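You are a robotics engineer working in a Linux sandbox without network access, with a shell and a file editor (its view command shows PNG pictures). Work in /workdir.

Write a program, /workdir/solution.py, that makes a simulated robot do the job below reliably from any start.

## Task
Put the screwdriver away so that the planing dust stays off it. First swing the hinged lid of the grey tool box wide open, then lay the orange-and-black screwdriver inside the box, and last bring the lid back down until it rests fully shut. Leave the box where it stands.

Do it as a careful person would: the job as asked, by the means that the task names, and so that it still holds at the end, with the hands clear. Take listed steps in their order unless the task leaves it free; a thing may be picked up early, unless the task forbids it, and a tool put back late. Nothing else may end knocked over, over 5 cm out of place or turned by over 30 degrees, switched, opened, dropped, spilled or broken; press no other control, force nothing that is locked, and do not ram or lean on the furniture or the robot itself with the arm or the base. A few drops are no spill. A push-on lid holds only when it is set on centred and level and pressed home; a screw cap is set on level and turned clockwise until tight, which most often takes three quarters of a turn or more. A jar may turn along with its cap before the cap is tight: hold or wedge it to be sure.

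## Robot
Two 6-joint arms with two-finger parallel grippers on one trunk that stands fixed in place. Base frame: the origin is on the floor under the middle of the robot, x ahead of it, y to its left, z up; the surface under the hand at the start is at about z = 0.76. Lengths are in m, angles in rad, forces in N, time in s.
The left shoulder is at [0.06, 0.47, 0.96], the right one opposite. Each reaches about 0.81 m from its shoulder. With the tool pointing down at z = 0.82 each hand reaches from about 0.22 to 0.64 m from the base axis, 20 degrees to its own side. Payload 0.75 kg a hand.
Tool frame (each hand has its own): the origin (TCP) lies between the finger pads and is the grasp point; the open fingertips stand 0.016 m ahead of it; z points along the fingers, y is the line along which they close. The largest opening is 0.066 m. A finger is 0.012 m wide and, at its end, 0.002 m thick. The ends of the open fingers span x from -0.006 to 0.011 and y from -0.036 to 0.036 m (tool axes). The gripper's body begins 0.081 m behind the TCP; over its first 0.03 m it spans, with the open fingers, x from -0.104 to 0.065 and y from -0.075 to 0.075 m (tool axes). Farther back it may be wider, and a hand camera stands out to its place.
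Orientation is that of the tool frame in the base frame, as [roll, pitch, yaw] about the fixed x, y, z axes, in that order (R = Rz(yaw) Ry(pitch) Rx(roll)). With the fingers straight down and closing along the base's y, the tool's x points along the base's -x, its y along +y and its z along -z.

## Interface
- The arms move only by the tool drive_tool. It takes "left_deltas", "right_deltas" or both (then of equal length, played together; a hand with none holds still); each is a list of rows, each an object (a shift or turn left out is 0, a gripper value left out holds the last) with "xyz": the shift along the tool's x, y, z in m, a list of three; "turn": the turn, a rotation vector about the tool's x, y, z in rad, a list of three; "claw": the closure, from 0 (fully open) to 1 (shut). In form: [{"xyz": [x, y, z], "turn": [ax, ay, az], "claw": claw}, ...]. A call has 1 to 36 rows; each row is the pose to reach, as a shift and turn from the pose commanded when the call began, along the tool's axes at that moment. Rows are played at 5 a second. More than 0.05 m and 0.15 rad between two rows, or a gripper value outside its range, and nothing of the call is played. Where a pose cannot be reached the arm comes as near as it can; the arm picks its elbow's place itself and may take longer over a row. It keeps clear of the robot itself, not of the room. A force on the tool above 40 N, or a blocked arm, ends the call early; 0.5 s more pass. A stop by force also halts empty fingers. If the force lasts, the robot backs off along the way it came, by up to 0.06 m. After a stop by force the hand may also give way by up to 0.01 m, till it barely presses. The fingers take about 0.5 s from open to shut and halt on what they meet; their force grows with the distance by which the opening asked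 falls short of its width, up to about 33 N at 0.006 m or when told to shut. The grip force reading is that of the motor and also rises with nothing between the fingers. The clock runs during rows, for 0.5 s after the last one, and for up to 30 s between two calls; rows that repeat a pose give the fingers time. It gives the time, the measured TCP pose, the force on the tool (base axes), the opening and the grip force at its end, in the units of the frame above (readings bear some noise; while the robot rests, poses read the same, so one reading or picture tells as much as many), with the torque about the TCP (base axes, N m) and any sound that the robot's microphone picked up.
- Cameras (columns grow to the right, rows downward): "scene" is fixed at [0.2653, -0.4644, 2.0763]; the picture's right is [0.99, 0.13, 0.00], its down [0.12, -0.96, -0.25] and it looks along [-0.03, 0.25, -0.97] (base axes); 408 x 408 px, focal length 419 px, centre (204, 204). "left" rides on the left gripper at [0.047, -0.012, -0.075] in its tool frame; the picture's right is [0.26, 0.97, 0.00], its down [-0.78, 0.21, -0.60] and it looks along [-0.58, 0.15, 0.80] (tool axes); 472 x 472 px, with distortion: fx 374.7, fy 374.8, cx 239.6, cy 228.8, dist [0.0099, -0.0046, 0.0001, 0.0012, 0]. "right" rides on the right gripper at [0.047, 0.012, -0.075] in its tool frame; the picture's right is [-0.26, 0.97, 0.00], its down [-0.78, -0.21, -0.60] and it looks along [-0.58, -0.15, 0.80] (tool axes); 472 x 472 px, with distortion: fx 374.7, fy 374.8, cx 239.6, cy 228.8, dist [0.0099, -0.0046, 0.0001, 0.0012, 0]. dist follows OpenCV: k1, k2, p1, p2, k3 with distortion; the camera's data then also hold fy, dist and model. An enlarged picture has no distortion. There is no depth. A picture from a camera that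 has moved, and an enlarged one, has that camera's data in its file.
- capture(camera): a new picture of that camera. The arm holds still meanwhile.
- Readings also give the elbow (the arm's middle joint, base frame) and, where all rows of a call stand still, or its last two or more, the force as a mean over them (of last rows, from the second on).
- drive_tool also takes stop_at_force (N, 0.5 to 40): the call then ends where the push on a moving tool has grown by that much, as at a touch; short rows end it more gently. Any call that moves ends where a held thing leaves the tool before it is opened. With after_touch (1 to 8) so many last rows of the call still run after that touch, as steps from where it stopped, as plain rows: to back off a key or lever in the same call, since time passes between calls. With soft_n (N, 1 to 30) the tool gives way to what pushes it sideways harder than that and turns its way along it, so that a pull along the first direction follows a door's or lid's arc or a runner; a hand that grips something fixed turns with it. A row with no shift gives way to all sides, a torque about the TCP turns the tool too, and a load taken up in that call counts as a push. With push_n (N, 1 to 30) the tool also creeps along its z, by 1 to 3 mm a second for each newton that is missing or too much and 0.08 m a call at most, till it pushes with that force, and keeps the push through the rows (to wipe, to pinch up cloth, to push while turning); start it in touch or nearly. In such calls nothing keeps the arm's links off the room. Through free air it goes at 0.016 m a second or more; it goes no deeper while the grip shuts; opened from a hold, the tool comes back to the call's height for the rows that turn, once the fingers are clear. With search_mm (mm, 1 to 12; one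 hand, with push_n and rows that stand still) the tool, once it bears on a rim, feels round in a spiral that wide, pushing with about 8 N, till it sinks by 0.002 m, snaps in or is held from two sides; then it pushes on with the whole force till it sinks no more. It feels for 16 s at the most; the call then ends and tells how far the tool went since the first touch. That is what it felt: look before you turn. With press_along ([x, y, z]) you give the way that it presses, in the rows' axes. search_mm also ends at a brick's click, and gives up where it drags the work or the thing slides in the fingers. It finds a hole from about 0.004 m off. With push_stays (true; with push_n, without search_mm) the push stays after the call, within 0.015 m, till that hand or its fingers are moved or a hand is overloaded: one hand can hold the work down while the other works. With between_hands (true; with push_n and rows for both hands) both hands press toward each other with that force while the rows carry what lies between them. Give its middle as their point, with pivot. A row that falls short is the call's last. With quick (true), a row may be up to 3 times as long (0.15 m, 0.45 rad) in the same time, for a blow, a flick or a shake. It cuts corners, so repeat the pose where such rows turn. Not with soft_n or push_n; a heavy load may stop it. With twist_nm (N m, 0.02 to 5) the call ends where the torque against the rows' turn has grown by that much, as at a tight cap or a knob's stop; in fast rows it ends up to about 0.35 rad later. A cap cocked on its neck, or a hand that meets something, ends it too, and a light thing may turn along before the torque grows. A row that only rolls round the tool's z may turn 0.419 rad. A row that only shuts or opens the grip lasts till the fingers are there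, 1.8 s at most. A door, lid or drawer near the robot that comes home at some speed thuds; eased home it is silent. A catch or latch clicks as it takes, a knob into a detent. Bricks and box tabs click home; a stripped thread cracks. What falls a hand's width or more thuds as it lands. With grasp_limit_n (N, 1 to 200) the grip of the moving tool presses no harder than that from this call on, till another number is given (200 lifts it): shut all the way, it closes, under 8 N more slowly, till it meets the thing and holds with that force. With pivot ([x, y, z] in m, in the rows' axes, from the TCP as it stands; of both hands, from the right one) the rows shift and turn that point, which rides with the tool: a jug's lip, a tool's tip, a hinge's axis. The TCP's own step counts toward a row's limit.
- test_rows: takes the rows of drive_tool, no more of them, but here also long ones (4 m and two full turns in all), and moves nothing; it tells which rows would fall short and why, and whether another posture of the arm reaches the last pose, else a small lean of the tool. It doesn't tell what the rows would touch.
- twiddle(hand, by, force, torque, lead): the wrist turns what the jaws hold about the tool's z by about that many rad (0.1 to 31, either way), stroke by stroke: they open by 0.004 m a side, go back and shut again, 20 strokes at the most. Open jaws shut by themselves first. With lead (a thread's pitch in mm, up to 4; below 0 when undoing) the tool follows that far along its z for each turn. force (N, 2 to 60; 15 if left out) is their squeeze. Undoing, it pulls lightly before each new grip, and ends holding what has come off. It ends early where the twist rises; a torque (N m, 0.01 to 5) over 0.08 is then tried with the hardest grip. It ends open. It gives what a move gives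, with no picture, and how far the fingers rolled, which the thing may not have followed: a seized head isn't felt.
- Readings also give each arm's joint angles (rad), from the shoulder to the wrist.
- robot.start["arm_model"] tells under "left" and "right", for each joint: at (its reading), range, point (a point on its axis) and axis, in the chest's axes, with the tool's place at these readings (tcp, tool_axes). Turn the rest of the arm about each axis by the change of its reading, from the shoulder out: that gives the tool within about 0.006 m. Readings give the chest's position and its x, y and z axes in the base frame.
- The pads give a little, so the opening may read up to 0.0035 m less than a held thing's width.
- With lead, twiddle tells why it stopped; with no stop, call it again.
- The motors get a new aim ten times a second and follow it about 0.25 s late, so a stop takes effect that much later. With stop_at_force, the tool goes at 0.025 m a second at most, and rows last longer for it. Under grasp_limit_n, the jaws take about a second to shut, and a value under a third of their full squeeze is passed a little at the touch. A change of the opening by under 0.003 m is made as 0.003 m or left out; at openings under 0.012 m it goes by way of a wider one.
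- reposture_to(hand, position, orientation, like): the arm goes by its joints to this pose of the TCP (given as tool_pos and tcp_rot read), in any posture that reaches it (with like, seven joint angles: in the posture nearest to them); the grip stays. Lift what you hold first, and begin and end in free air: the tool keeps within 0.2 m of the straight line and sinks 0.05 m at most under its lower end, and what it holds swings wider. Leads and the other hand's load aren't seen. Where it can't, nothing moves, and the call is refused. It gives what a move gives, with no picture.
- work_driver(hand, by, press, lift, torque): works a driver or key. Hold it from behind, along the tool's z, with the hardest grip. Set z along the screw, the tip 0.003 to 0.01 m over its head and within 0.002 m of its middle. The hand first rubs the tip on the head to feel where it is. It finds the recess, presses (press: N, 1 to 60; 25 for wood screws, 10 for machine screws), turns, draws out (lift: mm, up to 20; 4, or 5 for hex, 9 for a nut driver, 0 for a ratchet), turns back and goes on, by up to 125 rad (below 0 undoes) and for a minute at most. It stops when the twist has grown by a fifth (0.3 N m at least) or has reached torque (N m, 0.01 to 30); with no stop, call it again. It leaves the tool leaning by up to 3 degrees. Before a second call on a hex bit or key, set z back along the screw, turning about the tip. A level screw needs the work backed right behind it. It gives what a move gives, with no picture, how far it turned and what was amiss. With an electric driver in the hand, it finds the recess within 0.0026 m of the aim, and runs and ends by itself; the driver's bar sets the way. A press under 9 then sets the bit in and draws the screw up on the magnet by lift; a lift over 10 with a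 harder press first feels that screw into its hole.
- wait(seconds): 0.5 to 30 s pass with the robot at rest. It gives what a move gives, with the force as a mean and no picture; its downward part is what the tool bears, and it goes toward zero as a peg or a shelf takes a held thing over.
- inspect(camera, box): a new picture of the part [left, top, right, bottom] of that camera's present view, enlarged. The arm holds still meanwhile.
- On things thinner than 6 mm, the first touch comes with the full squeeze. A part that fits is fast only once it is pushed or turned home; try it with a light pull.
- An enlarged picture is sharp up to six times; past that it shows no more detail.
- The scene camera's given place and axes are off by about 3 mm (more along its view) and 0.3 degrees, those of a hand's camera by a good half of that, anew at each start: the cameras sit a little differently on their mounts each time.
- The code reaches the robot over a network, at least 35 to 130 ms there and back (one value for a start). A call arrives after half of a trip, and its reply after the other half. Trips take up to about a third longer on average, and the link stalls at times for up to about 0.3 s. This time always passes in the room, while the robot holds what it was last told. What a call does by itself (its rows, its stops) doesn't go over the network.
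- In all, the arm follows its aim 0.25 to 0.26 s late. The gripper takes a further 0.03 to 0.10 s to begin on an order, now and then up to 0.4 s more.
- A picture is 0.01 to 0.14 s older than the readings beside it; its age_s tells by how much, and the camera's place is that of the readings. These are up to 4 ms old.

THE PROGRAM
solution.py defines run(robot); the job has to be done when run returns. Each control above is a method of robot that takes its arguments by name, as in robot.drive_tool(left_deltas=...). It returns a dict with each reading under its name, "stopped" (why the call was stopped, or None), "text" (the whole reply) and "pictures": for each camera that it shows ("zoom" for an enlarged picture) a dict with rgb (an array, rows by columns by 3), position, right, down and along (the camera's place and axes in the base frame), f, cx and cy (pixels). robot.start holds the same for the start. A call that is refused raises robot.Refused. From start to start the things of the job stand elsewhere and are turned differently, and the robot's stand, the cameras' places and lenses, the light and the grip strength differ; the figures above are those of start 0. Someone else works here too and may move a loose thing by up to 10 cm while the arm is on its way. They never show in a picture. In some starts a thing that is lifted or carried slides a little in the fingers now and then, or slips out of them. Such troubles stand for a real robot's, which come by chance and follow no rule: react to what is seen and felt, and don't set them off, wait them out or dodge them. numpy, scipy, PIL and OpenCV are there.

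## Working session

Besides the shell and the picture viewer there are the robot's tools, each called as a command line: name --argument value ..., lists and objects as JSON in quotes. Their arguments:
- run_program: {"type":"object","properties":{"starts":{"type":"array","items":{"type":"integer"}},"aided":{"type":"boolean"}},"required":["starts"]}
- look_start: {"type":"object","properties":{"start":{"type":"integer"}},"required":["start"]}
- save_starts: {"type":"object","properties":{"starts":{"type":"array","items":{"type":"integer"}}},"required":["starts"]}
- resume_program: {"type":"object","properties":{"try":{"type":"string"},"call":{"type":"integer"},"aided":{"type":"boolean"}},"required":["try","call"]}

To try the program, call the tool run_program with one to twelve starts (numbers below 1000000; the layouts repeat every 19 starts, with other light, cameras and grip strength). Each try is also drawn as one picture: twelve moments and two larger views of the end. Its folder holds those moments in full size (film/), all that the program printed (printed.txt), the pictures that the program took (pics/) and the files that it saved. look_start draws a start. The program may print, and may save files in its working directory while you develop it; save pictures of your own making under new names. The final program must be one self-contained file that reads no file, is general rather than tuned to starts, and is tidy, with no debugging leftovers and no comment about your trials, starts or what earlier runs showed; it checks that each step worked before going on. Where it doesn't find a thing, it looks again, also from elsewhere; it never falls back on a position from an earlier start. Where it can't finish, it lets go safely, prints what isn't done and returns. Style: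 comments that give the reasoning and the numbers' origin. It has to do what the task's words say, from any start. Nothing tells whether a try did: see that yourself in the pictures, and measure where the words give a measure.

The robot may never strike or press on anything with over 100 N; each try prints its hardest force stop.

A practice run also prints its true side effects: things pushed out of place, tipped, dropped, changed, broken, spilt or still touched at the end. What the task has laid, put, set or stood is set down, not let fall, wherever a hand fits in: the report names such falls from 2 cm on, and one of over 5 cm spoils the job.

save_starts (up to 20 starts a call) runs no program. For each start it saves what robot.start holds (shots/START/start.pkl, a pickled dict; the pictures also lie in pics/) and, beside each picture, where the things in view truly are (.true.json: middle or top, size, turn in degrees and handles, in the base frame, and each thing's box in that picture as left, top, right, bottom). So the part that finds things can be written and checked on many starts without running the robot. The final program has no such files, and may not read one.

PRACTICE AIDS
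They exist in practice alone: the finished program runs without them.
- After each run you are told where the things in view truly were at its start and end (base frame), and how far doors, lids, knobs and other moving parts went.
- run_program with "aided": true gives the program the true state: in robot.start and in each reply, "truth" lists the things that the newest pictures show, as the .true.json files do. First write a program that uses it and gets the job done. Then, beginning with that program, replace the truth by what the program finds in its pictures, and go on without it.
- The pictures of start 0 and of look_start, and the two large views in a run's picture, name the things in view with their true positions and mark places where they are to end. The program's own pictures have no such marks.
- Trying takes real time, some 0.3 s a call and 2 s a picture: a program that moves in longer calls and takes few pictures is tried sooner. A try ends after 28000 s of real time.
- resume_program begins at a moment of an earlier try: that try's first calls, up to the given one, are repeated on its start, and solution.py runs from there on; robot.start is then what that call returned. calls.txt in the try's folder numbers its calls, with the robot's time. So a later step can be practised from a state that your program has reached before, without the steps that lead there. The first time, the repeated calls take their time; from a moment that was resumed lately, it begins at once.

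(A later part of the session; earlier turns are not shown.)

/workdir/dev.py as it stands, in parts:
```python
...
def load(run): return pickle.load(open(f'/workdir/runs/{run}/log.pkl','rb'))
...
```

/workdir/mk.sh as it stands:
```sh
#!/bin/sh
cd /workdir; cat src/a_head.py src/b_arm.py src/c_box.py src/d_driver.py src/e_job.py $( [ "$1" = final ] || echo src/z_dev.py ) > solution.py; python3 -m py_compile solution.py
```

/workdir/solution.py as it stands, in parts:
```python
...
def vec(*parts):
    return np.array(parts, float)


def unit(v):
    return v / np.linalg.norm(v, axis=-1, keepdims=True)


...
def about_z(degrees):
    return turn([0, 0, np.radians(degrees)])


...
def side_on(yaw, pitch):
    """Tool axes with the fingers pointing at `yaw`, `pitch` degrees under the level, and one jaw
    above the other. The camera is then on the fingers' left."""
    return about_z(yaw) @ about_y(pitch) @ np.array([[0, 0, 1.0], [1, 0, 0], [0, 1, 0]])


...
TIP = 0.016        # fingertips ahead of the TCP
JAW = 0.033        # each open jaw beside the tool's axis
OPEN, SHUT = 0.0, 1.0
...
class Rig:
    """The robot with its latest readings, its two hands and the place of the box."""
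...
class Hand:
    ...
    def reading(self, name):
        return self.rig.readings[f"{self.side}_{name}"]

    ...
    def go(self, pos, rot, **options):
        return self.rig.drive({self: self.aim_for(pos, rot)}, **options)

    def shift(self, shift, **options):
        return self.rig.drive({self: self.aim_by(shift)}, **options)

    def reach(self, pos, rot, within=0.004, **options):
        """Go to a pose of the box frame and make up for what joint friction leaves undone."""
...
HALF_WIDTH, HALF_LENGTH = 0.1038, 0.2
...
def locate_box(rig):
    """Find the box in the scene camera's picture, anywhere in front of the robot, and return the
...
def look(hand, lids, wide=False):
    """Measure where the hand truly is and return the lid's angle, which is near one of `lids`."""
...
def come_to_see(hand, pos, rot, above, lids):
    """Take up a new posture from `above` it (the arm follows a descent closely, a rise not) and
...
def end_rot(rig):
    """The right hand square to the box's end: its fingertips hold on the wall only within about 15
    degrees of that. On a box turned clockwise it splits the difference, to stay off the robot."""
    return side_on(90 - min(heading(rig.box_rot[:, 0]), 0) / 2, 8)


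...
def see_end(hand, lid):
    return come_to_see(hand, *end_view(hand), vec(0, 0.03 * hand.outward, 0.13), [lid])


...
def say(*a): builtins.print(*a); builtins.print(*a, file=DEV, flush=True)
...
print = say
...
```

```bash
cd /workdir && for s in 2 3 4 13; do echo == $s; grep -v "sight" runs/035_start$s/dev.txt | tail -n +8 | cut -c1-200; done
```

```text
== 2
11 pinch_lid l [-150  -18  179] lag [ 2 -2  5] F [-2 -4  4] g66.0 | box [0.364, 0.057] -86 t0 lid -0.0
13 pinch_lid l [-129  -19  169] lag [ 2 -1  3] F [-1 -2  5] g66.0 | box [0.364, 0.057] -86 t0 lid -0.0
15 pinch_lid l [-129  -16  153] lag [ 2 -3  5] F [-1 13  5] g66.0 | box [0.364, 0.057] -86 t0 lid -0.0
17 pinch_lid l [-115  -17  152] lag [ 4 -2  6] F [-4  0  3] g66.0 | box [0.364, 0.057] -86 t0 lid -0.0
19 pinch_lid l [-115  -17  154] lag [ 4 -1  4] F [-5 -1  5] g54.8 | box [0.365, 0.057] -86 t0 lid -0.0
20 pull_catch r [ -69 -219  115] lag [0 7 2] F [ -8 -17   7] g0.0 | box [0.366, 0.059] -86 t0 lid -0.0
21 pull_catch l [-109  -14  155] lag [ -2 -17  19] F [-3 35 -1] g55.0 r [ -62 -215  114] lag [-8 13  2] F [ -8 -27  12] g0.0 | box [0.372, 0.064] -85 t0 lid 0.1
22 pull_catch l [-109  -15  155] lag [ -5 -19  26] F [-1 36 -7] g54.8 r [ -62 -214  114] lag [-11  11   0] F [  1 -22  12] g0.0 | box [0.372, 0.066] -86 t0 lid 0.1
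23 pull_catch l [-111  -17  158] lag [ -6 -20  31] F [  0  32 -10] g54.8 r [ -63 -214  114] lag [-13  11  -2] F [  6 -18  12] g0.0 | box [0.37, 0.066] -85 t1 lid 0.1
24 pull_catch l [-113  -19  161] lag [ -6 -19  36] F [  0  29 -14] g54.6 r [ -64 -214  113] lag [-14  11  -3] F [  7 -18  10] g0.0 | box [0.368, 0.067] -85 t2 lid 0.1
25 pull_catch l [-113  -19  163] lag [ -7 -19  43] F [  0  26 -19] g54.6 r [ -66 -213  111] lag [-14  12  -3] F [  5 -21  12] g0.0 | box [0.368, 0.068] -86 t2 lid 0.1
27 pull_catch l [-122  -34  189] lag [ 0 -4 24] F [ 1 -3  0] g0.0 r [ -78 -201  105] lag [-1  2  1] F [-2  0  3] g0.0 | box [0.367, 0.075] -86 t0 lid -0.0
   !! 27 stopped in row 3 (left hand): the held thing left the tool; the commanded pose is now the measured one
28 pull_catch l [-114  -21  166] lag [ 2  2 -9] F [-4 -3  5] g0.0 r [ -78 -224  103] lag [ 0 -2  2] F [ 5  4 -6] g0.0 | box [0.367, 0.075] -86 t0 lid -0.0
Trying to open the lid: the lid's catch did not give.
29 withdraw r [ -78 -284  101] lag [-1 -2  4] F [  7   2 -10] g0.0 | box [0.367, 0.075] -86 t0 lid -0.0
30 withdraw r [ -79 -285  278] lag [0 0 6] F [ 1 -2 -8] g0.0 | box [0.367, 0.075] -86 t0 lid -0.0
31 swing_to r [-307 -726  378] lag [194 457 -94] F [ 2 -1 -7] g0.0 | box [0.367, 0.075] -86 t0 lid -0.0
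32 withdraw l [-167  -20  163] lag [-4  0 -5] F [ 3 15  5] g0.0 | box [0.367, 0.075] -86 t0 lid -0.0
33 withdraw l [-171  -19  261] lag [ 0  0 14] F [ 2 -1 -7] g0.0 | box [0.367, 0.075] -86 t0 lid -0.0
34 swing_to l [-172  649  398] lag [  53 -667 -123] F [ 5 10  8] g0.0 | box [0.367, 0.075] -86 t0 lid -0.0
Not done: open the lid; lay the screwdriver in the box; shut the lid.
== 3
11 pinch_lid l [-151  -18  181] lag [ 3 -1  3] F [-2 -2  4] g66.0 | box [0.379, 0.034] -88 t0 lid -0.0
13 pinch_lid l [-130  -19  167] lag [3 0 3] F [-1 -5  4] g66.0 | box [0.379, 0.034] -88 t0 lid -0.0
15 pinch_lid l [-125  -16  151] lag [-1 -2  7] F [ 2 17  5] g66.0 | box [0.379, 0.034] -88 t0 lid -0.0
17 pinch_lid l [-115  -15  151] lag [ 1 -2  7] F [-1  4  3] g66.0 | box [0.379, 0.034] -88 t0 lid -0.0
19 pinch_lid l [-115  -15  153] lag [ 2 -1  5] F [-2  4  5] g55.6 | box [0.38, 0.034] -88 t0 lid -0.0
20 pull_catch r [ -71 -215  115] lag [3 2 2] F [-8 -4  8] g0.0 | box [0.38, 0.034] -88 t0 lid -0.0
21 pull_catch l [-109  -14  155] lag [ -4 -13  19] F [-2 34  0] g55.0 r [ -65 -211  115] lag [-3  9  1] F [ -8 -21  12] g0.0 | box [0.384, 0.037] -88 t0 lid 0.1
22 pull_catch l [-109  -14  155] lag [ -7 -15  27] F [ 0 34 -5] g55.0 r [ -65 -210  114] lag [-7  8 -1] F [  0 -20  10] g0.0 | box [0.385, 0.038] -88 t0 lid 0.1
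23 pull_catch l [-109  -14  156] lag [-10 -17  35] F [  3  32 -11] g55.4 r [ -65 -209  114] lag [-10   8  -2] F [  4 -18  12] g0.0 | box [0.385, 0.039] -88 t0 lid 0.2
24 pull_catch l [-109  -17  165] lag [-13 -15  33] F [ 2 24 -9] g54.8 r [ -66 -209  114] lag [-13   8  -4] F [  6 -19  13] g0.0 | box [0.384, 0.039] -87 t0 lid 2.6
POP after Fz -10.7 lid 2.6 gap 0.0548
26 pull_catch l [-122  -30  174] lag [-4 -3 32] F [ 1 -1  0] g0.0 r [ -73 -203  110] lag [-9  4 -3] F [-1 -1 -1] g0.0 | box [0.383, 0.043] -88 t0 lid 2.4
   !! 26 stopped in row 1 (left hand): the held thing left the tool; the commanded pose is now the measured one
27 pull_catch l [-114  -17  159] lag [ 1  1 -1] F [ -1 -10   0] g0.0 r [ -71 -227  109] lag [-2 -1  1] F [ 6  4 -4] g0.0 | box [0.383, 0.043] -88 t0 lid 2.4
Trying to open the lid: the lid's catch did not give.
28 withdraw r [ -73 -286  108] lag [-1 -2  2] F [  7   2 -10] g0.0 | box [0.383, 0.043] -88 t0 lid 2.4
29 withdraw r [ -74 -287  276] lag [0 0 6] F [-1  1 -9] g0.0 | box [0.383, 0.043] -88 t0 lid 2.4
30 swing_to r [-255 -721  392] lag [ 168  439 -109] F [  2   0 -10] g0.0 | box [0.383, 0.043] -88 t0 lid 2.4
31 withdraw l [-170  -16  162] lag [-2 -1 -4] F [ 4 16  4] g0.0 | box [0.383, 0.043] -88 t0 lid 2.4
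32 withdraw l [-172  -18  262] lag [ 0  2 14] F [ 2  3 -7] g0.0 | box [0.383, 0.043] -88 t0 lid 2.4
33 swing_to l [-192  700  381] lag [  43 -716 -105] F [ 5 10 11] g0.0 | box [0.383, 0.043] -88 t0 lid 2.4
Not done: open the lid; lay the screwdriver in the box; shut the lid.
== 4
11 pinch_lid l [-150  -20  177] lag [2 0 5] F [-1 -5  0] g66.0 | box [0.357, 0.16] -84 t0 lid -0.0
13 pinch_lid l [-129  -19  168] lag [1 1 4] F [-2 -7  1] g66.0 | box [0.357, 0.16] -84 t0 lid -0.0
15 pinch_lid l [-128  -17  159] lag [0 0 1] F [0 2 6] g66.0 | box [0.357, 0.16] -84 t0 lid -0.0
17 pinch_lid l [-129  -16  154] lag [ 0 -3  2] F [ 1 10  6] g66.0 | box [0.357, 0.16] -84 t0 lid -0.0
19 pinch_lid l [-117  -19  151] lag [4 0 4] F [-7 -6  1] g65.8 | box [0.358, 0.161] -84 t0 lid -0.0
21 pinch_lid l [-114  -20  150] lag [5 1 4] F [-6 -7  1] g65.8 | box [0.361, 0.16] -84 t0 lid -0.0
23 pinch_lid l [-113  -19  151] lag [5 2 4] F [-7 -5  0] g66.0 | box [0.365, 0.161] -83 t0 lid -0.0
25 pinch_lid l [-114  -18  154] lag [4 2 2] F [-4  0  6] g54.6 | box [0.367, 0.161] -83 t0 lid -0.0
26 pull_catch r [ -71 -214  115] lag [2 3 4] F [-6 -8  6] g0.0 | box [0.367, 0.161] -83 t0 lid -0.0
27 pull_catch l [-110  -22  157] lag [ 1 -6 15] F [ 0  9 -8] g54.6 r [ -71 -203  113] lag [2 3 4] F [-6 -9  6] g0.0 | box [0.37, 0.159] -83 t1 lid 0.1
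28 pull_catch l [-111  -22  157] lag [-1 -5 22] F [  3  -1 -18] g54.6 r [ -72 -201  111] lag [1 4 5] F [-6 -8  8] g0.0 | box [0.37, 0.159] -83 t1 lid 0.1
29 pull_catch l [-111  -21  162] lag [-2 -5 25] F [  3  -4 -22] g54.3 r [ -75 -196  108] lag [2 2 5] F [-6 -9  6] g0.0 | box [0.368, 0.16] -83 t2 lid 0.1
31 pull_catch l [-114  -20  170] lag [-1 -6 26] F [-1  4 -1] g7.8 r [ -77 -194  108] lag [2 3 4] F [ 0 -2 -1] g0.0 | box [0.359, 0.159] -83 t12 lid 0.0
   !! 31 stopped in row 3 (left hand): the held thing left the tool; the commanded pose is now the measured one
32 pull_catch l [-113  -19  159] lag [ 2  2 -3] F [-5 -4  2] g7.8 r [ -77 -218  100] lag [ 0 -1  7] F [  5   8 -10] g0.0 | box [0.365, 0.16] -83 t8 lid 0.0
Trying to open the lid: the lid's catch did not give.
33 withdraw r [ -77 -278  100] lag [ 0 -1  7] F [  7   6 -12] g0.0 | box [0.365, 0.16] -83 t8 lid 0.0
34 withdraw r [ -78 -281  279] lag [1 2 8] F [ 1 -2 -9] g0.0 | box [0.365, 0.161] -84 t8 lid 0.0
35 swing_to r [-281 -840  390] lag [ 141  580 -103] F [ 2  0 -9] g0.0 | box [0.366, 0.161] -84 t8 lid 0.0
36 withdraw l [-164  -14  153] lag [-4 -4  2] F [ 6 12  0] g8.1 | box [0.316, 0.159] -84 t6 lid 0.1
37 withdraw l [-170  -17  273] lag [1 0 9] F [ 0  0 -1] g0.0 | box [0.342, 0.117] -97 t87 lid 9.2
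   !! 37 stopped in row 5 (left hand): the held thing left the tool; the commanded pose is now the measured one
38 swing_to l [-162  549  395] lag [  54 -564 -122] F [ 2  2 -8] g0.0 | box [0.342, 0.117] -97 t87 lid 9.1
Not done: open the lid; lay the screwdriver in the box; shut the lid.
== 13
11 pinch_lid l [-150  -19  183] lag [ 1 -1  2] F [-2 -2  4] g66.0 | box [0.373, 0.025] -90 t0 lid -0.0
13 pinch_lid l [-133  -19  167] lag [3 0 2] F [-1 -3  6] g66.0 | box [0.373, 0.025] -90 t0 lid -0.0
15 pinch_lid l [-127  -17  152] lag [ 2 -1  4] F [-1 15  5] g66.0 | box [0.373, 0.025] -90 t0 lid -0.0
17 pinch_lid l [-113  -15  151] lag [ 2 -2  5] F [-1  3  5] g66.0 | box [0.373, 0.025] -90 t0 lid -0.0
19 pinch_lid l [-114  -15  154] lag [ 2 -1  3] F [-3  0  6] g54.6 | box [0.374, 0.025] -90 t0 lid -0.0
20 pull_catch r [ -70 -216  118] lag [3 3 2] F [-8 -5  7] g0.0 | box [0.374, 0.025] -90 t0 lid -0.0
21 pull_catch l [-109  -14  154] lag [ -3 -13  18] F [-3 33 -1] g54.8 r [ -64 -211  117] lag [-3  9  1] F [ -9 -23  13] g0.0 | box [0.379, 0.027] -90 t0 lid 0.1
22 pull_catch l [-108  -14  155] lag [ -6 -15  26] F [-2 33 -6] g54.9 r [ -64 -210  117] lag [-5  9 -1] F [ -4 -22  14] g0.0 | box [0.379, 0.028] -90 t0 lid 0.1
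23 pull_catch l [-109  -13  155] lag [ -9 -18  34] F [  2  28 -12] g54.9 r [ -64 -210  116] lag [-8  8 -3] F [  5 -18  12] g0.0 | box [0.379, 0.028] -90 t0 lid 0.1
24 pull_catch l [-109  -14  158] lag [-11 -19  39] F [  3  29 -15] g55.0 r [ -65 -210  115] lag [-11   8  -4] F [  6 -18  13] g0.0 | box [0.378, 0.029] -90 t1 lid 0.2
25 pull_catch l [-111  -14  159] lag [-11 -20  46] F [  2  24 -19] g55.0 r [ -66 -209  114] lag [-12   8  -5] F [  7 -19  12] g0.0 | box [0.376, 0.03] -90 t1 lid 0.2
26 pull_catch l [-112  -17  163] lag [-12 -20  50] F [  4  22 -22] g54.9 r [ -68 -210  111] lag [-11   9  -3] F [  6 -20  12] g0.0 | box [0.377, 0.03] -90 t3 lid 0.2
28 pull_catch l [-114  -18  166] lag [-12 -19  54] F [  2  20 -23] g54.8 r [ -70 -209  109] lag [-11  10  -3] F [  4 -23  12] g0.0 | box [0.376, 0.031] -90 t4 lid 0.2
30 pull_catch l [-114  -18  168] lag [-12 -19  61] F [  1  14 -27] g54.7 r [ -71 -207  106] lag [-10  11  -3] F [ -1 -26  13] g0.0 | box [0.376, 0.032] -91 t5 lid 0.1
32 pull_catch l [-114  -18  170] lag [-11 -18  66] F [  1  11 -28] g54.7 r [ -73 -206  103] lag [-8 11 -2] F [ -4 -27  14] g0.0 | box [0.376, 0.033] -91 t6 lid 0.1
34 pull_catch l [-115  -19  173] lag [-11 -17  72] F [  0   6 -32] g54.6 r [ -74 -204   99] lag [-7 12  0] F [ -8 -28  16] g0.0 | box [0.377, 0.034] -92 t6 lid 0.1
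36 pull_catch l [-124  -34  228] lag [-2 -1 25] F [ 1 -2  0] g0.0 r [ -82 -192   96] lag [1 3 1] F [ 0  0 -2] g0.0 | box [0.38, 0.044] -93 t0 lid -0.0
   !! 36 stopped in row 3 (left hand): the held thing left the tool; the commanded pose is now the measured one
37 pull_catch l [-113  -19  164] lag [ 1  2 -7] F [-2 -3  5] g0.0 r [ -80 -215   95] lag [-2 -2  1] F [ 5  4 -2] g0.0 | box [0.38, 0.044] -93 t0 lid -0.0
Trying to open the lid: the lid's catch did not give.
38 withdraw r [ -79 -275   95] lag [-2 -2  1] F [ 8  4 -4] g0.0 | box [0.38, 0.044] -93 t0 lid -0.0
39 withdraw r [ -83 -277  273] lag [2 1 7] F [ -1   1 -10] g0.0 | box [0.38, 0.044] -93 t0 lid -0.0
40 swing_to r [-239 -714  387] lag [ 157  438 -106] F [ 1  0 -9] g0.0 | box [0.38, 0.044] -93 t0 lid -0.0
41 withdraw l [-168  -16  160] lag [-2 -1 -3] F [ 3 15  4] g0.0 | box [0.38, 0.044] -93 t0 lid -0.0
42 withdraw l [-169  -18  263] lag [-2  1 14] F [ 0 -1 -8] g0.0 | box [0.38, 0.044] -93 t0 lid -0.0
43 swing_to l [-227  676  384] lag [  57 -694 -107] F [ 2  1 -5] g0.0 | box [0.38, 0.044] -93 t0 lid -0.0
Not done: open the lid; lay the screwdriver in the box; shut the lid.
```

```bash
cd /workdir && for s in 15 16 5 14 7; do echo == $s; grep -v "sight\|withdraw\|swing_to" runs/035_start$s/dev.txt | tail -n +4 | cut -c1-180; done; head -30 runs/035_start4/dev.txt | cut -c1-150
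```

```text
== 15
8 open_lid r [ -73 -244  127] lag [1 5 3] F [-6 -8  7] g66.0 | box [0.323, 0.171] -86 t0 lid -0.0
10 open_lid r [ -71 -221  116] lag [0 4 4] F [-5 -8  7] g0.0 | box [0.323, 0.171] -86 t0 lid -0.0
11 pinch_lid l [-150  -19  180] lag [0 0 2] F [-2 -4  3] g66.0 | box [0.323, 0.171] -86 t0 lid -0.0
13 pinch_lid l [-131  -18  169] lag [1 0 1] F [-1 -2  5] g66.0 | box [0.323, 0.171] -86 t0 lid -0.0
15 pinch_lid l [-127  -14  154] lag [ 0 -4  2] F [0 8 5] g66.0 | box [0.323, 0.171] -86 t0 lid -0.0
17 pinch_lid l [-114  -16  153] lag [ 1 -1  3] F [ 0 -3  3] g66.0 | box [0.323, 0.171] -86 t0 lid -0.0
19 pinch_lid l [-113  -17  155] lag [ 0 -1  1] F [-1 -1  6] g53.0 | box [0.323, 0.171] -85 t0 lid -0.0
20 pull_catch r [ -71 -216  115] lag [0 7 4] F [ -7 -17   8] g0.0 | box [0.323, 0.172] -85 t0 lid -0.0
21 pull_catch l [-113  -21  157] lag [ 1 -8 15] F [ 0 -2  0] g0.0 r [ -70 -208  114] lag [-1  9  3] F [-1  0 -1] g0.0 | box [0.326, 0.18] -86 t0 lid -0.0
   !! 21 stopped in row 5 (left hand): the held thing left the tool; the commanded pose is now the measured one
22 pull_catch l [-113  -21  158] lag [0 1 7] F [  0 -11 -10] g0.0 r [ -70 -207  114] lag [ 0  3 -2] F [ -5 -12   5] g0.0 | box [0.326, 0.18] -86 t0 lid -0.0
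23 pull_catch l [-113  -18  156] lag [0 0 0] F [-1 -6  0] g0.0 r [ -69 -226  109] lag [ 0 -3  3] F [ 4  7 -4] g0.0 | box [0.326, 0.18] -86 t0 lid -0.0
Trying to open the lid: the lid's catch did not give.
Not done: open the lid; lay the screwdriver in the box; shut the lid.
== 16
8 open_lid r [ -76 -241  126] lag [4 1 1] F [-7 -3  8] g66.0 | box [0.373, 0.025] -90 t0 lid -0.0
10 open_lid r [ -72 -222  113] lag [3 2 4] F [-6 -3  8] g0.0 | box [0.373, 0.025] -90 t0 lid -0.0
11 pinch_lid l [-151  -18  182] lag [ 2 -1  5] F [-1  4  5] g66.0 | box [0.373, 0.025] -90 t0 lid -0.0
13 pinch_lid l [-129  -17  168] lag [ 2 -1  3] F [-3 -2  6] g66.0 | box [0.373, 0.025] -90 t0 lid -0.0
15 pinch_lid l [-126  -17  153] lag [-1 -2  6] F [ 2 14  4] g66.0 | box [0.373, 0.025] -90 t0 lid -0.0
17 pinch_lid l [-118  -17  152] lag [ 4 -3  6] F [-6  8  4] g66.0 | box [0.373, 0.025] -90 t0 lid -0.0
19 pinch_lid l [-116  -19  151] lag [ 7 -1  6] F [-6  9  5] g66.0 | box [0.376, 0.024] -90 t0 lid -0.0
21 pinch_lid l [-114  -19  152] lag [8 0 6] F [-5  8  4] g66.0 | box [0.38, 0.024] -89 t0 lid -0.0
23 pinch_lid l [-112  -16  152] lag [ 8 -1  6] F [-6  6  4] g66.0 | box [0.386, 0.024] -89 t0 lid -0.0
25 pinch_lid l [-117  -18  155] lag [7 0 4] F [-6  7  5] g55.8 | box [0.389, 0.024] -89 t0 lid -0.0
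26 pull_catch r [ -68 -219  114] lag [-1  6  3] F [ -7 -16   4] g0.0 | box [0.392, 0.026] -89 t0 lid -0.0
27 pull_catch l [-106  -14  156] lag [ -6 -16  18] F [-4 37  1] g55.2 r [ -64 -214  113] lag [-6 11  2] F [ -6 -27  10] g0.0 | box [0.399, 0.03] -90 t0 lid 0.1
28 pull_catch l [-106  -14  157] lag [-12 -18  26] F [ 1 37 -3] g55.2 r [ -64 -212  114] lag [-12   8  -1] F [  4 -22  12] g0.0 | box [0.399, 0.031] -90 t0 lid 0.2
29 pull_catch l [-123  -32  172] lag [-1 -3 18] F [0 3 0] g0.0 r [ -79 -205  110] lag [-2  0  1] F [ 0  0 -1] g0.0 | box [0.397, 0.033] -91 t0 lid 2.3
POP after Fz -3.4 lid 2.3 gap 0.0
   !! 29 stopped in row 4 (left hand): the held thing left the tool; the commanded pose is now the measured one
30 pull_catch l [-112  -20  156] lag [1 2 2] F [ -4 -13  -2] g0.0 r [ -78 -228  109] lag [-1 -1  2] F [ 6  4 -4] g0.0 | box [0.397, 0.033] -91 t0 lid 2.2
Trying to open the lid: the lid's catch did not give.
Not done: open the lid; lay the screwdriver in the box; shut the lid.
== 5
8 open_lid r [ -75 -243  125] lag [3 1 1] F [-9 -4  8] g66.0 | box [0.37, 0.016] -91 t0 lid -0.0
10 open_lid r [ -71 -222  116] lag [3 2 1] F [-9 -4  9] g0.0 | box [0.37, 0.016] -91 t0 lid -0.0
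11 pinch_lid l [-151  -19  182] lag [2 0 2] F [-2 -2  4] g66.0 | box [0.37, 0.016] -91 t0 lid -0.0
13 pinch_lid l [-129  -16  166] lag [ 2 -1  3] F [-2 -2  5] g66.0 | box [0.37, 0.016] -91 t0 lid -0.0
15 pinch_lid l [-127  -16  151] lag [-1 -3  7] F [ 2 15  4] g66.0 | box [0.37, 0.016] -91 t0 lid -0.0
17 pinch_lid l [-115  -16  151] lag [ 1 -4  6] F [-1 15  5] g66.0 | box [0.37, 0.016] -91 t0 lid -0.0
19 pinch_lid l [-114  -17  154] lag [ 0 -3  3] F [-2 19  7] g54.3 | box [0.37, 0.016] -91 t0 lid -0.0
20 pull_catch r [ -69 -219  113] lag [1 7 4] F [ -6 -16   6] g0.0 | box [0.371, 0.017] -91 t0 lid -0.0
21 pull_catch l [-109  -13  156] lag [ -6 -18  18] F [ 0 -1 -2] g54.3 r [ -62 -214  113] lag [-7 12  2] F [ 0  0 -1] g0.0 | box [0.375, 0.023] -90 t0 lid 0.1
   !! 21 stopped in row 7 (left hand): the force on the tool passed its limit at 40 N (the readings are from after the stop); the commanded pose is now the measured one
22 pull_catch l [-109  -13  156] lag [-2 -3  7] F [ 2 12 -4] g54.3 r [ -62 -214  113] lag [-2 -1 -2] F [4 2 1] g0.0 | box [0.375, 0.023] -90 t0 lid 0.2
23 pull_catch l [-110  -14  158] lag [-4 -5 14] F [ 2 10 -8] g54.3 r [ -63 -215  112] lag [-3 -1 -3] F [7 3 5] g0.0 | box [0.374, 0.023] -90 t0 lid 0.8
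24 pull_catch l [-110  -14  165] lag [-5 -7 15] F [ 4  4 -9] g54.0 r [ -65 -216  110] lag [-3 -1 -3] F [7 2 6] g0.0 | box [0.373, 0.023] -90 t0 lid 2.6
POP after Fz -7.9 lid 2.6 gap 0.054
26 pull_catch l [-113  -16  167] lag [-3 -3 12] F [  0 -14 -10] g44.7 r [ -66 -239  109] lag [-3 -3 -2] F [7 4 2] g0.0 | box [0.373, 0.022] -89 t0 lid 4.4
freed [0.373, 0.022, 0.822]
== 14
8 open_lid r [ -74 -241  126] lag [3 1 2] F [-9 -3  8] g65.9 | box [0.366, 0.0] -81 t0 lid -0.0
10 open_lid r [ -72 -222  117] lag [3 2 1] F [-8 -2  8] g0.0 | box [0.366, 0.0] -81 t0 lid -0.0
11 pinch_lid l [-150  -18  170] lag [ 3 -1 15] F [ -1 -15  -1] g65.9 | box [0.366, 0.0] -81 t0 lid -0.0
13 pinch_lid l [-130  -17  162] lag [ 3 -2 20] F [ -2 -18  -4] g65.9 | box [0.366, 0.0] -81 t0 lid -0.0
15 pinch_lid l [-128  -18  161] lag [ 2 -2 14] F [ 0 15  2] g65.9 | box [0.366, 0.0] -81 t0 lid -0.0
17 pinch_lid l [-128  -18  161] lag [ 1 -2  8] F [ 1 19  4] g65.9 | box [0.366, 0.0] -81 t0 lid -0.0
19 pinch_lid l [-129  -19  156] lag [ 1 -1  7] F [ 0 12  5] g65.9 | box [0.366, 0.0] -81 t0 lid -0.0
21 pinch_lid l [-115  -19  153] lag [ 3 -1 10] F [-1 -5  1] g65.9 | box [0.366, 0.0] -81 t0 lid -0.0
23 pinch_lid l [-114  -19  153] lag [ 3 -1  9] F [-2 -1  2] g54.8 | box [0.366, 0.0] -81 t0 lid -0.0
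24 pull_catch r [ -71 -214  116] lag [2 1 2] F [-3 -3  4] g0.0 | box [0.366, 0.0] -81 t0 lid -0.0
25 pull_catch l [-110  -19  156] lag [  0 -12  23] F [ 0 -8 -1] g54.8 r [ -66 -214  116] lag [-4 10  0] F [-2  0  1] g0.0 | box [0.369, 0.002] -81 t0 lid 0.1
   !! 25 stopped in row 7 (left hand): the force on the tool passed its limit at 40 N (the readings are from after the stop); the commanded pose is now the measured one
26 pull_catch l [-111  -19  155] lag [-2 -1  8] F [ 1  4 -6] g54.8 r [ -66 -214  116] lag [-2  1 -2] F [ 2 -2  4] g0.0 | box [0.369, 0.002] -81 t0 lid 0.1
27 pull_catch l [-111  -18  156] lag [-3 -3 16] F [  4  10 -10] g54.8 r [ -66 -212  116] lag [-4  1 -4] F [ 5 -2  5] g0.0 | box [0.368, 0.002] -81 t0 lid 0.1
28 pull_catch l [-112  -18  157] lag [-3 -4 22] F [  2  13 -12] g54.8 r [ -68 -212  115] lag [-4  1 -5] F [ 6 -4  5] g0.0 | box [0.367, 0.003] -81 t1 lid 0.1
29 pull_catch l [-113  -18  159] lag [-4 -6 28] F [  3  12 -15] g54.8 r [ -69 -212  114] lag [-4  1 -6] F [ 6 -3  6] g0.0 | box [0.365, 0.003] -81 t1 lid 0.1
30 pull_catch l [-115  -19  168] lag [-2 -6 27] F [  0   8 -12] g54.4 r [ -70 -212  110] lag [-4  2 -4] F [ 2 -6  5] g0.0 | box [0.364, 0.002] -80 t0 lid 4.0
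POP after Fz -15.2 lid 4.0 gap 0.0544
32 pull_catch l [-117  -20  176] lag [-1  0 20] F [ 0  7 -1] g7.8 r [ -72 -224  109] lag [  0 -10  -3] F [-2 -1  2] g0.0 | box [0.364, 0.001] -80 t0 lid 12.1
   !! 32 stopped in row 5 (left hand): the held thing left the tool; the commanded pose is now the measured one
freed [0.364, 0.001, 0.822]
== 7
Not done: open the lid; lay the screwdriver in the box; shut the lid.
   .. 1 locate_box score 43 share 0.65 [  13.6 -100.9    2.3] [ 0.   0.  -6.3] lid -0.0 (-0.0)
2 swing_to r [ -72 -297  315] lag [  -5 -316   83] F [ 3 -1  6] g66.0 | box [0.355, 0.154] -84 t0 lid -0.0
3 come_to_see r [ -72 -289  143] lag [0 4 4] F [-1 -1  6] g66.0 | box [0.355, 0.154] -84 t0 lid -0.0
   .. 4 sight score 60 share 0.61 [  8.4 -22.8  -0.3] [-2.8 -1.6  9. ] lid 1.7 (-0.0)
5 swing_to l [-195  -17  303] lag [128 105 135] F [-1 -2  5] g66.0 | box [0.355, 0.154] -84 t0 lid -0.0
6 come_to_see l [-187  -18  196] lag [ 2 -1  0] F [-2 -3  6] g66.0 | box [0.355, 0.154] -84 t0 lid -0.0
   .. 7 sight score 47 share 0.76 [-18.1 -12.4   7.8] [-3.5 -1.1  0.1] lid -0.0 (-0.0)
8 open_lid r [ -74 -241  128] lag [3 3 3] F [-6 -8  7] g66.0 | box [0.355, 0.154] -84 t0 lid -0.0
   .. 9 sight score 32 share 0.54 [-0.4  1.7 -0.6] [-0.6  1.8 -0.1] lid -0.0 (-0.0)
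10 open_lid r [ -71 -222  115] lag [2 5 5] F [ -7 -10   9] g0.0 | box [0.357, 0.16] -84 t0 lid -0.0
11 pinch_lid l [-150  -20  177] lag [2 0 5] F [-1 -5  0] g66.0 | box [0.357, 0.16] -84 t0 lid -0.0
   .. 12 sight score 48 share 0.65 [ 0.  -6.5 -1.5] [ 0.1 -0.1 -0.5] lid 0.0 (-0.0)
13 pinch_lid l [-129  -19  168] lag [1 1 4] F [-2 -7  1] g66.0 | box [0.357, 0.16] -84 t0 lid -0.0
   .. 14 sight score 88 share 0.72 [ 0.9 -0.  -1. ] [-0.2 -0.3 -0.4] lid 0.0 (-0.0)
15 pinch_lid l [-128  -17  159] lag [0 0 1] F [0 2 6] g66.0 | box [0.357, 0.16] -84 t0 lid -0.0
   .. 16 sight score 96 share 0.69 [-0.9 -0.2  0.3] [-0.1 -0.1  0. ] lid 0.0 (-0.0)
17 pinch_lid l [-129  -16  154] lag [ 0 -3  2] F [ 1 10  6] g66.0 | box [0.357, 0.16] -84 t0 lid -0.0
   .. 18 sight score 84 share 0.60 [-1.8 -1.4 -1.4] [-0.3 -0.5  0.8] lid 0.0 (-0.0)
19 pinch_lid l [-117  -19  151] lag [4 0 4] F [-7 -6  1] g65.8 | box [0.358, 0.161] -84 t0 lid -0.0
   .. 20 sight score 82 share 0.60 [ 0.   0.4 -0.2] [ 0.1 -0.1 -0.2] lid 0.0 (-0.0)
21 pinch_lid l [-114  -20  150] lag [5 1 4] F [-6 -7  1] g65.8 | box [0.361, 0.16] -84 t0 lid -0.0
   .. 22 sight score 84 share 0.62 [-3.5  1.2 -0.1] [-0.  -0.  -0.3] lid 0.0 (-0.0)
23 pinch_lid l [-113  -19  151] lag [5 2 4] F [-7 -5  0] g66.0 | box [0.365, 0.161] -83 t0 lid -0.0
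   .. 24 sight score 100 share 0.71 [-2.2  1.2  1. ] [ 0.4  0.5 -1. ] lid -0.0 (-0.0)
25 pinch_lid l [-114  -18  154] lag [4 2 2] F [-4  0  6] g54.6 | box [0.367, 0.161] -83 t0 lid -0.0
26 pull_catch r [ -71 -214  115] lag [2 3 4] F [-6 -8  6] g0.0 | box [0.367, 0.161] -83 t0 lid -0.0
27 pull_catch l [-110  -22  157] lag [ 1 -6 15] F [ 0  9 -8] g54.6 r [ -71 -203  113] lag [2 3 4] F [-6 -9  6] g0.0 | box [0.37, 0.159] -83 t1 lid 0.1
28 pull_catch l [-111  -22  157] lag [-1 -5 22] F [  3  -1 -18] g54.6 r [ -72 -201  111] lag [1 4 5] F [-6 -8  8] g0.0 | box [0.37, 0.159] -83 t1 lid 
29 pull_catch l [-111  -21  162] lag [-2 -5 25] F [  3  -4 -22] g54.3 r [ -75 -196  108] lag [2 2 5] F [-6 -9  6] g0.0 | box [0.368, 0.16] -83 t2 lid 
   .. 30 sight score 86 share 0.73 [-6.   2.3 -8.7] [ 0.  -2.4  0. ] lid 0.0 (0.1)
```

```bash
cd /workdir
python3 - <<'E'
import pickle
for s in (13,2):
  L = pickle.load(open(f'/workdir/runs/035_start{s}/log.pkl','rb'))
  for i in range(20,36):
    if i>=len(L): break
    r=L[i][2]
    t={x['name']:x for x in r.get('truth') or []}
    if 'tool box lid' in t and L[i][0]=='drive_tool': print(s,i,t['tool box lid']['axis'],t['tool box lid']['pivot'],t['tool box lid']['handles'],t['tool box']['foot_top_z'],t['tool box']['tilt'])
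E
cat > exp22.py <<'E'

def tip_pose(tip, rot, side):
    return vec(*tip) - rot @ vec(0, side * JAW, TIP), rot
def frame(z, y):
    z = unit(vec(*z)); y = vec(*y); y = unit(y - z * (y @ z)); return np.column_stack([np.cross(y, z), y, z])
def trial(rig, name, rot, side, z0, presses, steps, dz, x=-0.085):
    right = rig.right
    say('----', name)
    for press in presses:
        pos, _ = tip_pose((x, -HALF_LENGTH, z0), rot, side)
        right.go(pos + [0, -0.03, 0.03], rot, claw=OPEN)
        look(right, [0], wide=True)
        right.go(pos + [0, -0.02, 0.008], rot, step=0.01)
        look(right, [0])
        right.go(pos + [0, -0.006, 0], rot, step=0.005, claw=OPEN if side else SHUT)
        right.go(pos + [0, -0.004, 0], rot, step=0.005)
        def show(tag):
            tip = right.pos + right.rot @ vec(0, side * right.gap / 2, TIP)
            say(name, press, tag, 'tip', (tip * 1000).round(1), 'lag', ((right.aim_pos - right.read_pos) * 1000).round(1), 'F', right.reading('force'), 'pitch %.1f' % -np.degrees(np.arcsin(right.rot[2, 2])), TRUTH['tool box']['centre'][:2], TRUTH['tool box lid']['now'])
        show('free')
        ok = right.shift([0, 0.004 + press, 0], step=0.003); show('pressed')
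        for k in range(steps):
            if not ok: break
            ok = right.shift([0, 0, -dz], step=0.003); show(k)
        right.shift([0, -0.02 - press, 0.0], step=0.01)
def _run(robot):
    rig = Rig(robot); left, right = rig.left, rig.right
    locate_box(rig)
    see_end(left, 0)
    rot = side_on(-90, 8) @ about_z(180)
    pos = vec(-0.07, HALF_LENGTH, 0.1) - rot[:, 2] * TIP
    left.go(pos + [0, 0.04, 0.02], rot); look(left, [0])
    left.reach(pos + [0, 0.002, 0], rot, within=0.002, claw=SHUT, step=0.008)
    hold_rot = end_rot(rig)
    come_to_see(right, vec(-0.07, -0.286, 0.145), hold_rot, vec(0, -0.01, 0.17), [0])
    trial(rig, 'seam30', side_on(90, 30), 1, 0.134, [0.004], 12, 0.003)
    trial(rig, 'seam10', side_on(90, 10), 1, 0.134, [0.004], 12, 0.003)
    trial(rig, 'shut8', side_on(90, 8), 0, 0.112, [0.008, 0.018], 5, 0.006)
    trial(rig, 'pad', frame((0.1, 0.8, -0.6), (-0.6, 0.53, 0.6)), -1, 0.112, [0.008, 0.018], 5, 0.006)
E
./mk.sh; cat exp22.py >> solution.py
```

```text
13 20 [0.0, 1.0, 0.0] [0.48, 0.025, 0.885] [[0.267, 0.025, 0.891]] [0.76, 0.883] 0
13 21 [0.0, 1.0, 0.0] [0.485, 0.028, 0.885] [[0.272, 0.027, 0.891]] [0.76, 0.883] 0
13 22 [0.0, 1.0, 0.0] [0.485, 0.028, 0.885] [[0.272, 0.028, 0.891]] [0.76, 0.883] 0
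13 23 [0.0, 1.0, 0.0] [0.486, 0.028, 0.885] [[0.273, 0.028, 0.891]] [0.76, 0.883] 0
13 24 [0.0, 1.0, 0.02] [0.485, 0.028, 0.887] [[0.272, 0.028, 0.895]] [0.76, 0.89] 1
13 25 [-0.01, 1.0, 0.02] [0.483, 0.03, 0.888] [[0.27, 0.028, 0.896]] [0.76, 0.892] 1
13 26 [0.0, 1.0, 0.05] [0.483, 0.027, 0.894] [[0.27, 0.027, 0.9]] [0.76, 0.902] 3
13 28 [0.01, 1.0, 0.07] [0.482, 0.026, 0.898] [[0.269, 0.027, 0.904]] [0.759, 0.911] 4
13 30 [0.01, 1.0, 0.08] [0.482, 0.026, 0.9] [[0.269, 0.028, 0.906]] [0.759, 0.914] 5
13 32 [0.02, 1.0, 0.1] [0.482, 0.025, 0.902] [[0.269, 0.029, 0.909]] [0.759, 0.92] 6
13 34 [0.03, 0.99, 0.11] [0.482, 0.024, 0.905] [[0.27, 0.029, 0.912]] [0.759, 0.926] 6
2 20 [-0.08, 1.0, 0.0] [0.472, 0.067, 0.885] [[0.26, 0.05, 0.891]] [0.76, 0.883] 0
2 21 [-0.08, 1.0, 0.0] [0.477, 0.073, 0.885] [[0.265, 0.056, 0.891]] [0.76, 0.883] 0
2 22 [-0.08, 1.0, 0.0] [0.478, 0.074, 0.884] [[0.266, 0.057, 0.891]] [0.76, 0.883] 0
2 23 [-0.08, 1.0, 0.01] [0.477, 0.074, 0.886] [[0.264, 0.057, 0.895]] [0.76, 0.889] 1
2 24 [-0.08, 1.0, 0.02] [0.474, 0.074, 0.889] [[0.262, 0.056, 0.898]] [0.759, 0.894] 2
2 25 [-0.08, 1.0, 0.03] [0.474, 0.074, 0.89] [[0.262, 0.057, 0.9]] [0.759, 0.897] 2
2 27 [-0.06, 1.0, 0.0] [0.473, 0.082, 0.885] [[0.26, 0.068, 0.891]] [0.76, 0.883] 0
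2 28 [-0.06, 1.0, 0.0] [0.473, 0.082, 0.885] [[0.26, 0.068, 0.891]] [0.76, 0.883] 0
2 29 [-0.06, 1.0, 0.0] [0.473, 0.082, 0.885] [[0.26, 0.068, 0.891]] [0.76, 0.883] 0
2 30 [-0.06, 1.0, 0.0] [0.473, 0.082, 0.885] [[0.26, 0.068, 0.891]] [0.76, 0.883] 0
2 32 [-0.06, 1.0, 0.0] [0.473, 0.082, 0.885] [[0.26, 0.068, 0.891]] [0.76, 0.883] 0
2 33 [-0.06, 1.0, 0.0] [0.473, 0.082, 0.885] [[0.26, 0.068, 0.891]] [0.76, 0.883] 0
```

run_program --starts '[2]' --aided true

```text
start 2: the program ran to its end; ended at 121 s after 99 calls; force stops 2, the hardest at 40 N; side effects: tool box is still touched; picture: runs/036_start2/film.png
truly, at the start (base frame, m): tool box lid middle [0.363, 0.057, 0.927], turned to -0.0 degrees (shut 0.0, open 105.0); cross screwdriver middle [0.422, -0.384, 0.775], turned -98.0 degrees; tool box middle [0.364, 0.057, 0.821], turned -86.0 degrees
truly, at the end (base frame, m): tool box lid middle [0.377, 0.071, 0.927], turned to -0.0 degrees (shut 0.0, open 105.0); cross screwdriver middle [0.422, -0.384, 0.775], turned -98.0 degrees; tool box middle [0.378, 0.071, 0.822], turned -84.0 degrees
truly, parts that move: tool box lid turns from 0 (shut) to 105 (open) degrees: -0 at the start, -0 to -0 on the way, -0 at the end
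[ -80.6 -199.9  111.9] lag [-3.8  7.9 -3.3] F [-10.8, -24.7, 11.1] pitch 7.8 [0.369, 0.064] -0.0
shut8 0.008 0 tip [ -79.  -199.5  109.8] lag [-5.3  7.4 -7.1] F [-10.2, -23.5, 16.1] pitch 7.5 [0.369, 0.065] -0.0
shut8 0.008 1 tip [ -77.9 -199.2  103.1] lag [-6.3  7.  -6.4] F [-6.2, -19.1, 13.8] pitch 7.4 [0.369, 0.065] -0.0
shut8 0.008 2 tip [ -78.2 -199.1   97.2] lag [-6.   6.9 -6.5] F [-7.6, -18.5, 14.4] pitch 7.4 [0.369, 0.065] -0.0
shut8 0.008 3 tip [ -78.  -198.9   91.6] lag [-6.2  6.7 -6.9] F [-6.5, -19.4, 15.3] pitch 7.4 [0.369, 0.065] -0.0
shut8 0.008 4 tip [ -78.2 -198.9   85.2] lag [-6.   6.7 -6.5] F [-8.0, -17.9, 14.0] pitch 7.5 [0.369, 0.065] -0.0
shut8 0.018 free tip [ -83.2 -203.2  113.1] lag [ 0.  -0.3 -3.8] F [-3.2, -3.3, 5.3] pitch 7.7 [0.369, 0.063] -0.0
shut8 0.018 pressed tip [ -73.3 -200.   110.7] lag [0. 0. 0.] F [4.1, 1.3, -1.2] pitch 8.3 [0.376, 0.07] -0.0
---- pad
pad 0.008 free tip [ -84.9 -204.4  111.8] lag [ 1.8  3.4 -4.4] F [-8.3, -8.6, 2.9] pitch 36.8 [0.376, 0.07] -0.0
pad 0.008 pressed tip [ -80.3 -203.   104.8] lag [-3.8 12.5  2.6] F [-6.8, -23.9, 2.8] pitch 37.9 [0.376, 0.07] -0.0
pad 0.008 0 tip [ -78.5 -202.7   99.2] lag [-5.8 11.9  2.1] F [-3.9, -21.5, 4.8] pitch 38.0 [0.376, 0.071] -0.0
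pad 0.008 1 tip [ -76.8 -202.2   92.9] lag [-7.3 11.1  2.5] F [-3.6, -19.1, 4.4] pitch 38.0 [0.376, 0.071] -0.0
pad 0.008 2 tip [ -75.7 -202.2   88.7] lag [-8.3 11.   0.8] F [-0.6, -14.7, 5.8] pitch 38.1 [0.376, 0.071] -0.0
pad 0.008 3 tip [ -74.3 -202.1   83.5] lag [-9.6 10.7 -0. ] F [2.0, -14.3, 7.4] pitch 38.1 [0.376, 0.071] -0.0
pad 0.008 4 tip [ -74.2 -202.    77. ] lag [-9.7 10.6  0.5] F [3.8, -14.5, 6.2] pitch 38.1 [0.376, 0.071] -0.0
pad 0.018 free tip [ -84.9 -204.6  111.1] lag [ 2.8  3.6 -3.1] F [-7.2, -10.3, 4.3] pitch 36.7 [0.376, 0.07] -0.0
pad 0.018 pressed tip [ -73.8 -202.3  100.8] lag [-10.   20.3   7.3] F [-7.8, -36.0, 4.2] pitch 38.5 [0.376, 0.072] -0.0
pad 0.018 0 tip [ -72.8 -201.5   97.1] lag [-11.1  19.3   4.9] F [-5.2, -33.3, 6.5] pitch 38.6 [0.377, 0.073] -0.0
pad 0.018 1 tip [ -71.3 -200.9   91.3] lag [-12.4  18.5   4.8] F [-4.1, -31.7, 6.9] pitch 38.6 [0.378, 0.073] -0.0
pad 0.018 2 tip [ -69.8 -200.5   87.2] lag [-13.8  18.    3. ] F [-3.3, -29.3, 10.2] pitch 38.5 [0.378, 0.074] -0.0
pad 0.018 3 tip [ -68.9 -200.4   80.3] lag [-14.6  17.8   3.9] F [0.8, -23.3, 9.3] pitch 38.6 [0.378, 0.074] -0.0
pad 0.018 4 tip [ -69.  -200.2   75.9] lag [-14.4  17.7   2.3] F [0.7, -25.9, 11.2] pitch 38.4 [0.378, 0.074] -0.0
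```

```bash
cd /workdir && head -42 runs/036_start2/printed.txt
```

```text
---- seam30
seam30 0.004 free tip [ -84.3 -204.7  132.7] lag [2.5 2.8 4.5] F [-7.5, -5.5, 4.1] pitch 30.0 [0.364, 0.057] -0.0
seam30 0.004 pressed tip [ -82.  -201.8  133.2] lag [0.1 7.5 3.7] F [-7.2, -14.9, 5.3] pitch 29.8 [0.364, 0.058] -0.0
seam30 0.004 0 tip [ -81.  -201.7  129.9] lag [-0.6  7.4  4. ] F [-7.9, -16.9, 6.3] pitch 29.9 [0.364, 0.058] -0.0
seam30 0.004 1 tip [ -80.3 -201.8  125.8] lag [-1.3  7.4  4.9] F [-8.4, -16.6, 7.6] pitch 30.1 [0.364, 0.058] -0.0
seam30 0.004 2 tip [ -80.3 -201.7  124.6] lag [-1.5  7.4  3.1] F [-4.2, -14.3, 6.8] pitch 30.2 [0.364, 0.059] -0.0
seam30 0.004 3 tip [ -80.4 -201.6  119.9] lag [-1.4  7.3  4.8] F [-6.0, -14.2, 7.8] pitch 30.2 [0.364, 0.059] 0.0
seam30 0.004 4 tip [ -80.1 -201.3  119.8] lag [-1.9  7.   2.2] F [-6.0, -16.2, 11.8] pitch 29.9 [0.364, 0.059] 0.0
seam30 0.004 5 tip [ -77.8 -201.5  119.7] lag [-3.9  7.  -0.5] F [-5.5, -14.8, 13.3] pitch 29.6 [0.364, 0.059] -0.0
seam30 0.004 6 tip [ -77.1 -201.4  119.9] lag [-4.6  6.7 -3.3] F [-7.3, -21.0, 17.1] pitch 29.1 [0.364, 0.059] -0.0
seam30 0.004 7 tip [ -76.5 -201.1  119.4] lag [-5.3  6.2 -5.7] F [-6.3, -22.0, 20.5] pitch 28.8 [0.365, 0.06] -0.0
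seam30 0.004 8 tip [ -76.3 -201.2  119.5] lag [-5.6  6.1 -8.5] F [-10.2, -23.7, 23.1] pitch 28.4 [0.365, 0.06] -0.0
seam30 0.004 9 tip [ -76.1 -201.2  119.4] lag [ -6.    6.  -11.3] F [-11.5, -25.2, 27.4] pitch 28.1 [0.365, 0.06] -0.0
seam30 0.004 10 tip [ -75.9 -201.2  119.6] lag [0. 0. 0.] F [1.8, -2.2, 1.6] pitch 27.8 [0.365, 0.06] -0.0
---- seam10
seam10 0.004 free tip [ -85.3 -203.9  133.2] lag [ 0.3  1.4 -3.9] F [-6.6, -5.0, 7.7] pitch 10.1 [0.365, 0.06] -0.0
seam10 0.004 pressed tip [ -83.5 -199.9  132.9] lag [-1.7  5.2 -3.6] F [-9.2, -17.5, 8.4] pitch 10.1 [0.366, 0.062] -0.0
seam10 0.004 0 tip [ -83.3 -199.7  132.7] lag [-2.2  4.9 -6.4] F [-11.0, -17.5, 14.6] pitch 9.9 [0.366, 0.062] -0.0
seam10 0.004 1 tip [ -83.  -199.6  132.7] lag [-2.5  4.5 -9.2] F [-10.6, -19.0, 17.3] pitch 9.3 [0.366, 0.062] -0.0
seam10 0.004 2 tip [ -82.8 -199.5  132.7] lag [ -2.9   4.2 -12. ] F [-11.2, -17.5, 18.7] pitch 9.0 [0.366, 0.062] -0.0
seam10 0.004 3 tip [ -81.6 -200.   127.6] lag [ -4.    4.6 -10. ] F [-9.1, -16.7, 16.1] pitch 9.1 [0.366, 0.062] -0.0
seam10 0.004 4 tip [ -81.  -200.2  124.3] lag [-4.5  4.9 -9.7] F [-11.0, -18.0, 16.9] pitch 9.2 [0.366, 0.062] -0.0
seam10 0.004 5 tip [ -80.8 -200.2  124.1] lag [ -4.8   4.6 -12.4] F [-10.6, -19.4, 20.2] pitch 8.8 [0.366, 0.062] -0.0
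seam10 0.004 6 tip [ -80.2 -200.1  122.9] lag [ -5.6   4.3 -14.1] F [-10.7, -17.7, 23.4] pitch 8.5 [0.367, 0.063] -0.0
seam10 0.004 7 tip [ -79.6 -200.   114. ] lag [-5.4  4.6 -8.4] F [-6.5, -13.6, 11.3] pitch 9.2 [0.367, 0.063] -0.0
seam10 0.004 8 tip [ -79.7 -199.9  110.2] lag [-5.2  4.6 -7.7] F [-7.5, -15.9, 14.1] pitch 9.5 [0.367, 0.063] -0.0
seam10 0.004 9 tip [ -80.2 -199.8  106.2] lag [-4.7  4.6 -6.8] F [-5.9, -14.7, 14.7] pitch 9.6 [0.367, 0.063] -0.0
seam10 0.004 10 tip [ -80.3 -199.5  103.1] lag [-4.6  4.3 -6.7] F [-6.5, -13.6, 13.4] pitch 9.6 [0.367, 0.063] -0.0
seam10 0.004 11 tip [ -80.2 -199.4  100.4] lag [-4.8  4.2 -7. ] F [-6.7, -12.7, 12.4] pitch 9.6 [0.367, 0.063] -0.0
---- shut8
shut8 0.008 free tip [ -84.5 -203.   112.8] lag [ 0.6 -0.7 -4.2] F [-7.3, -3.6, 5.5] pitch 7.8 [0.367, 0.062] -0.0
shut8 0.008 pressed tip [ -80.6 -199.9  111.9] lag [-3.8  7.9 -3.3] F [-10.8, -24.7, 11.1] pitch 7.8 [0.369, 0.064] -0.0
shut8 0.008 0 tip [ -79.  -199.5  109.8] lag [-5.3  7.4 -7.1] F [-10.2, -23.5, 16.1] pitch 7.5 [0.369, 0.065] -0.0
shut8 0.008 1 tip [ -77.9 -199.2  103.1] lag [-6.3  7.  -6.4] F [-6.2, -19.1, 13.8] pitch 7.4 [0.369, 0.065] -0.0
shut8 0.008 2 tip [ -78.2 -199.1   97.2] lag [-6.   6.9 -6.5] F [-7.6, -18.5, 14.4] pitch 7.4 [0.369, 0.065] -0.0
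shut8 0.008 3 tip [ -78.  -198.9   91.6] lag [-6.2  6.7 -6.9] F [-6.5, -19.4, 15.3] pitch 7.4 [0.369, 0.065] -0.0
shut8 0.008 4 tip [ -78.2 -198.9   85.2] lag [-6.   6.7 -6.5] F [-8.0, -17.9, 14.0] pitch 7.5 [0.369, 0.065] -0.0
shut8 0.018 free tip [ -83.2 -203.2  113.1] lag [ 0.  -0.3 -3.8] F [-3.2, -3.3, 5.3] pitch 7.7 [0.369, 0.063] -0.0
shut8 0.018 pressed tip [ -73.3 -200.   110.7] lag [0. 0. 0.] F [4.1, 1.3, -1.2] pitch 8.3 [0.376, 0.07] -0.0
---- pad
pad 0.008 free tip [ -84.9 -204.4  111.8] lag [ 1.8  3.4 -4.4] F [-8.3, -8.6, 2.9] pitch 36.8 [0.376, 0.07] -0.0
pad 0.008 pressed tip [ -80.3 -203.   104.8] lag [-3.8 12.5  2.6] F [-6.8, -23.9, 2.8] pitch 37.9 [0.376, 0.07] -0.0
```

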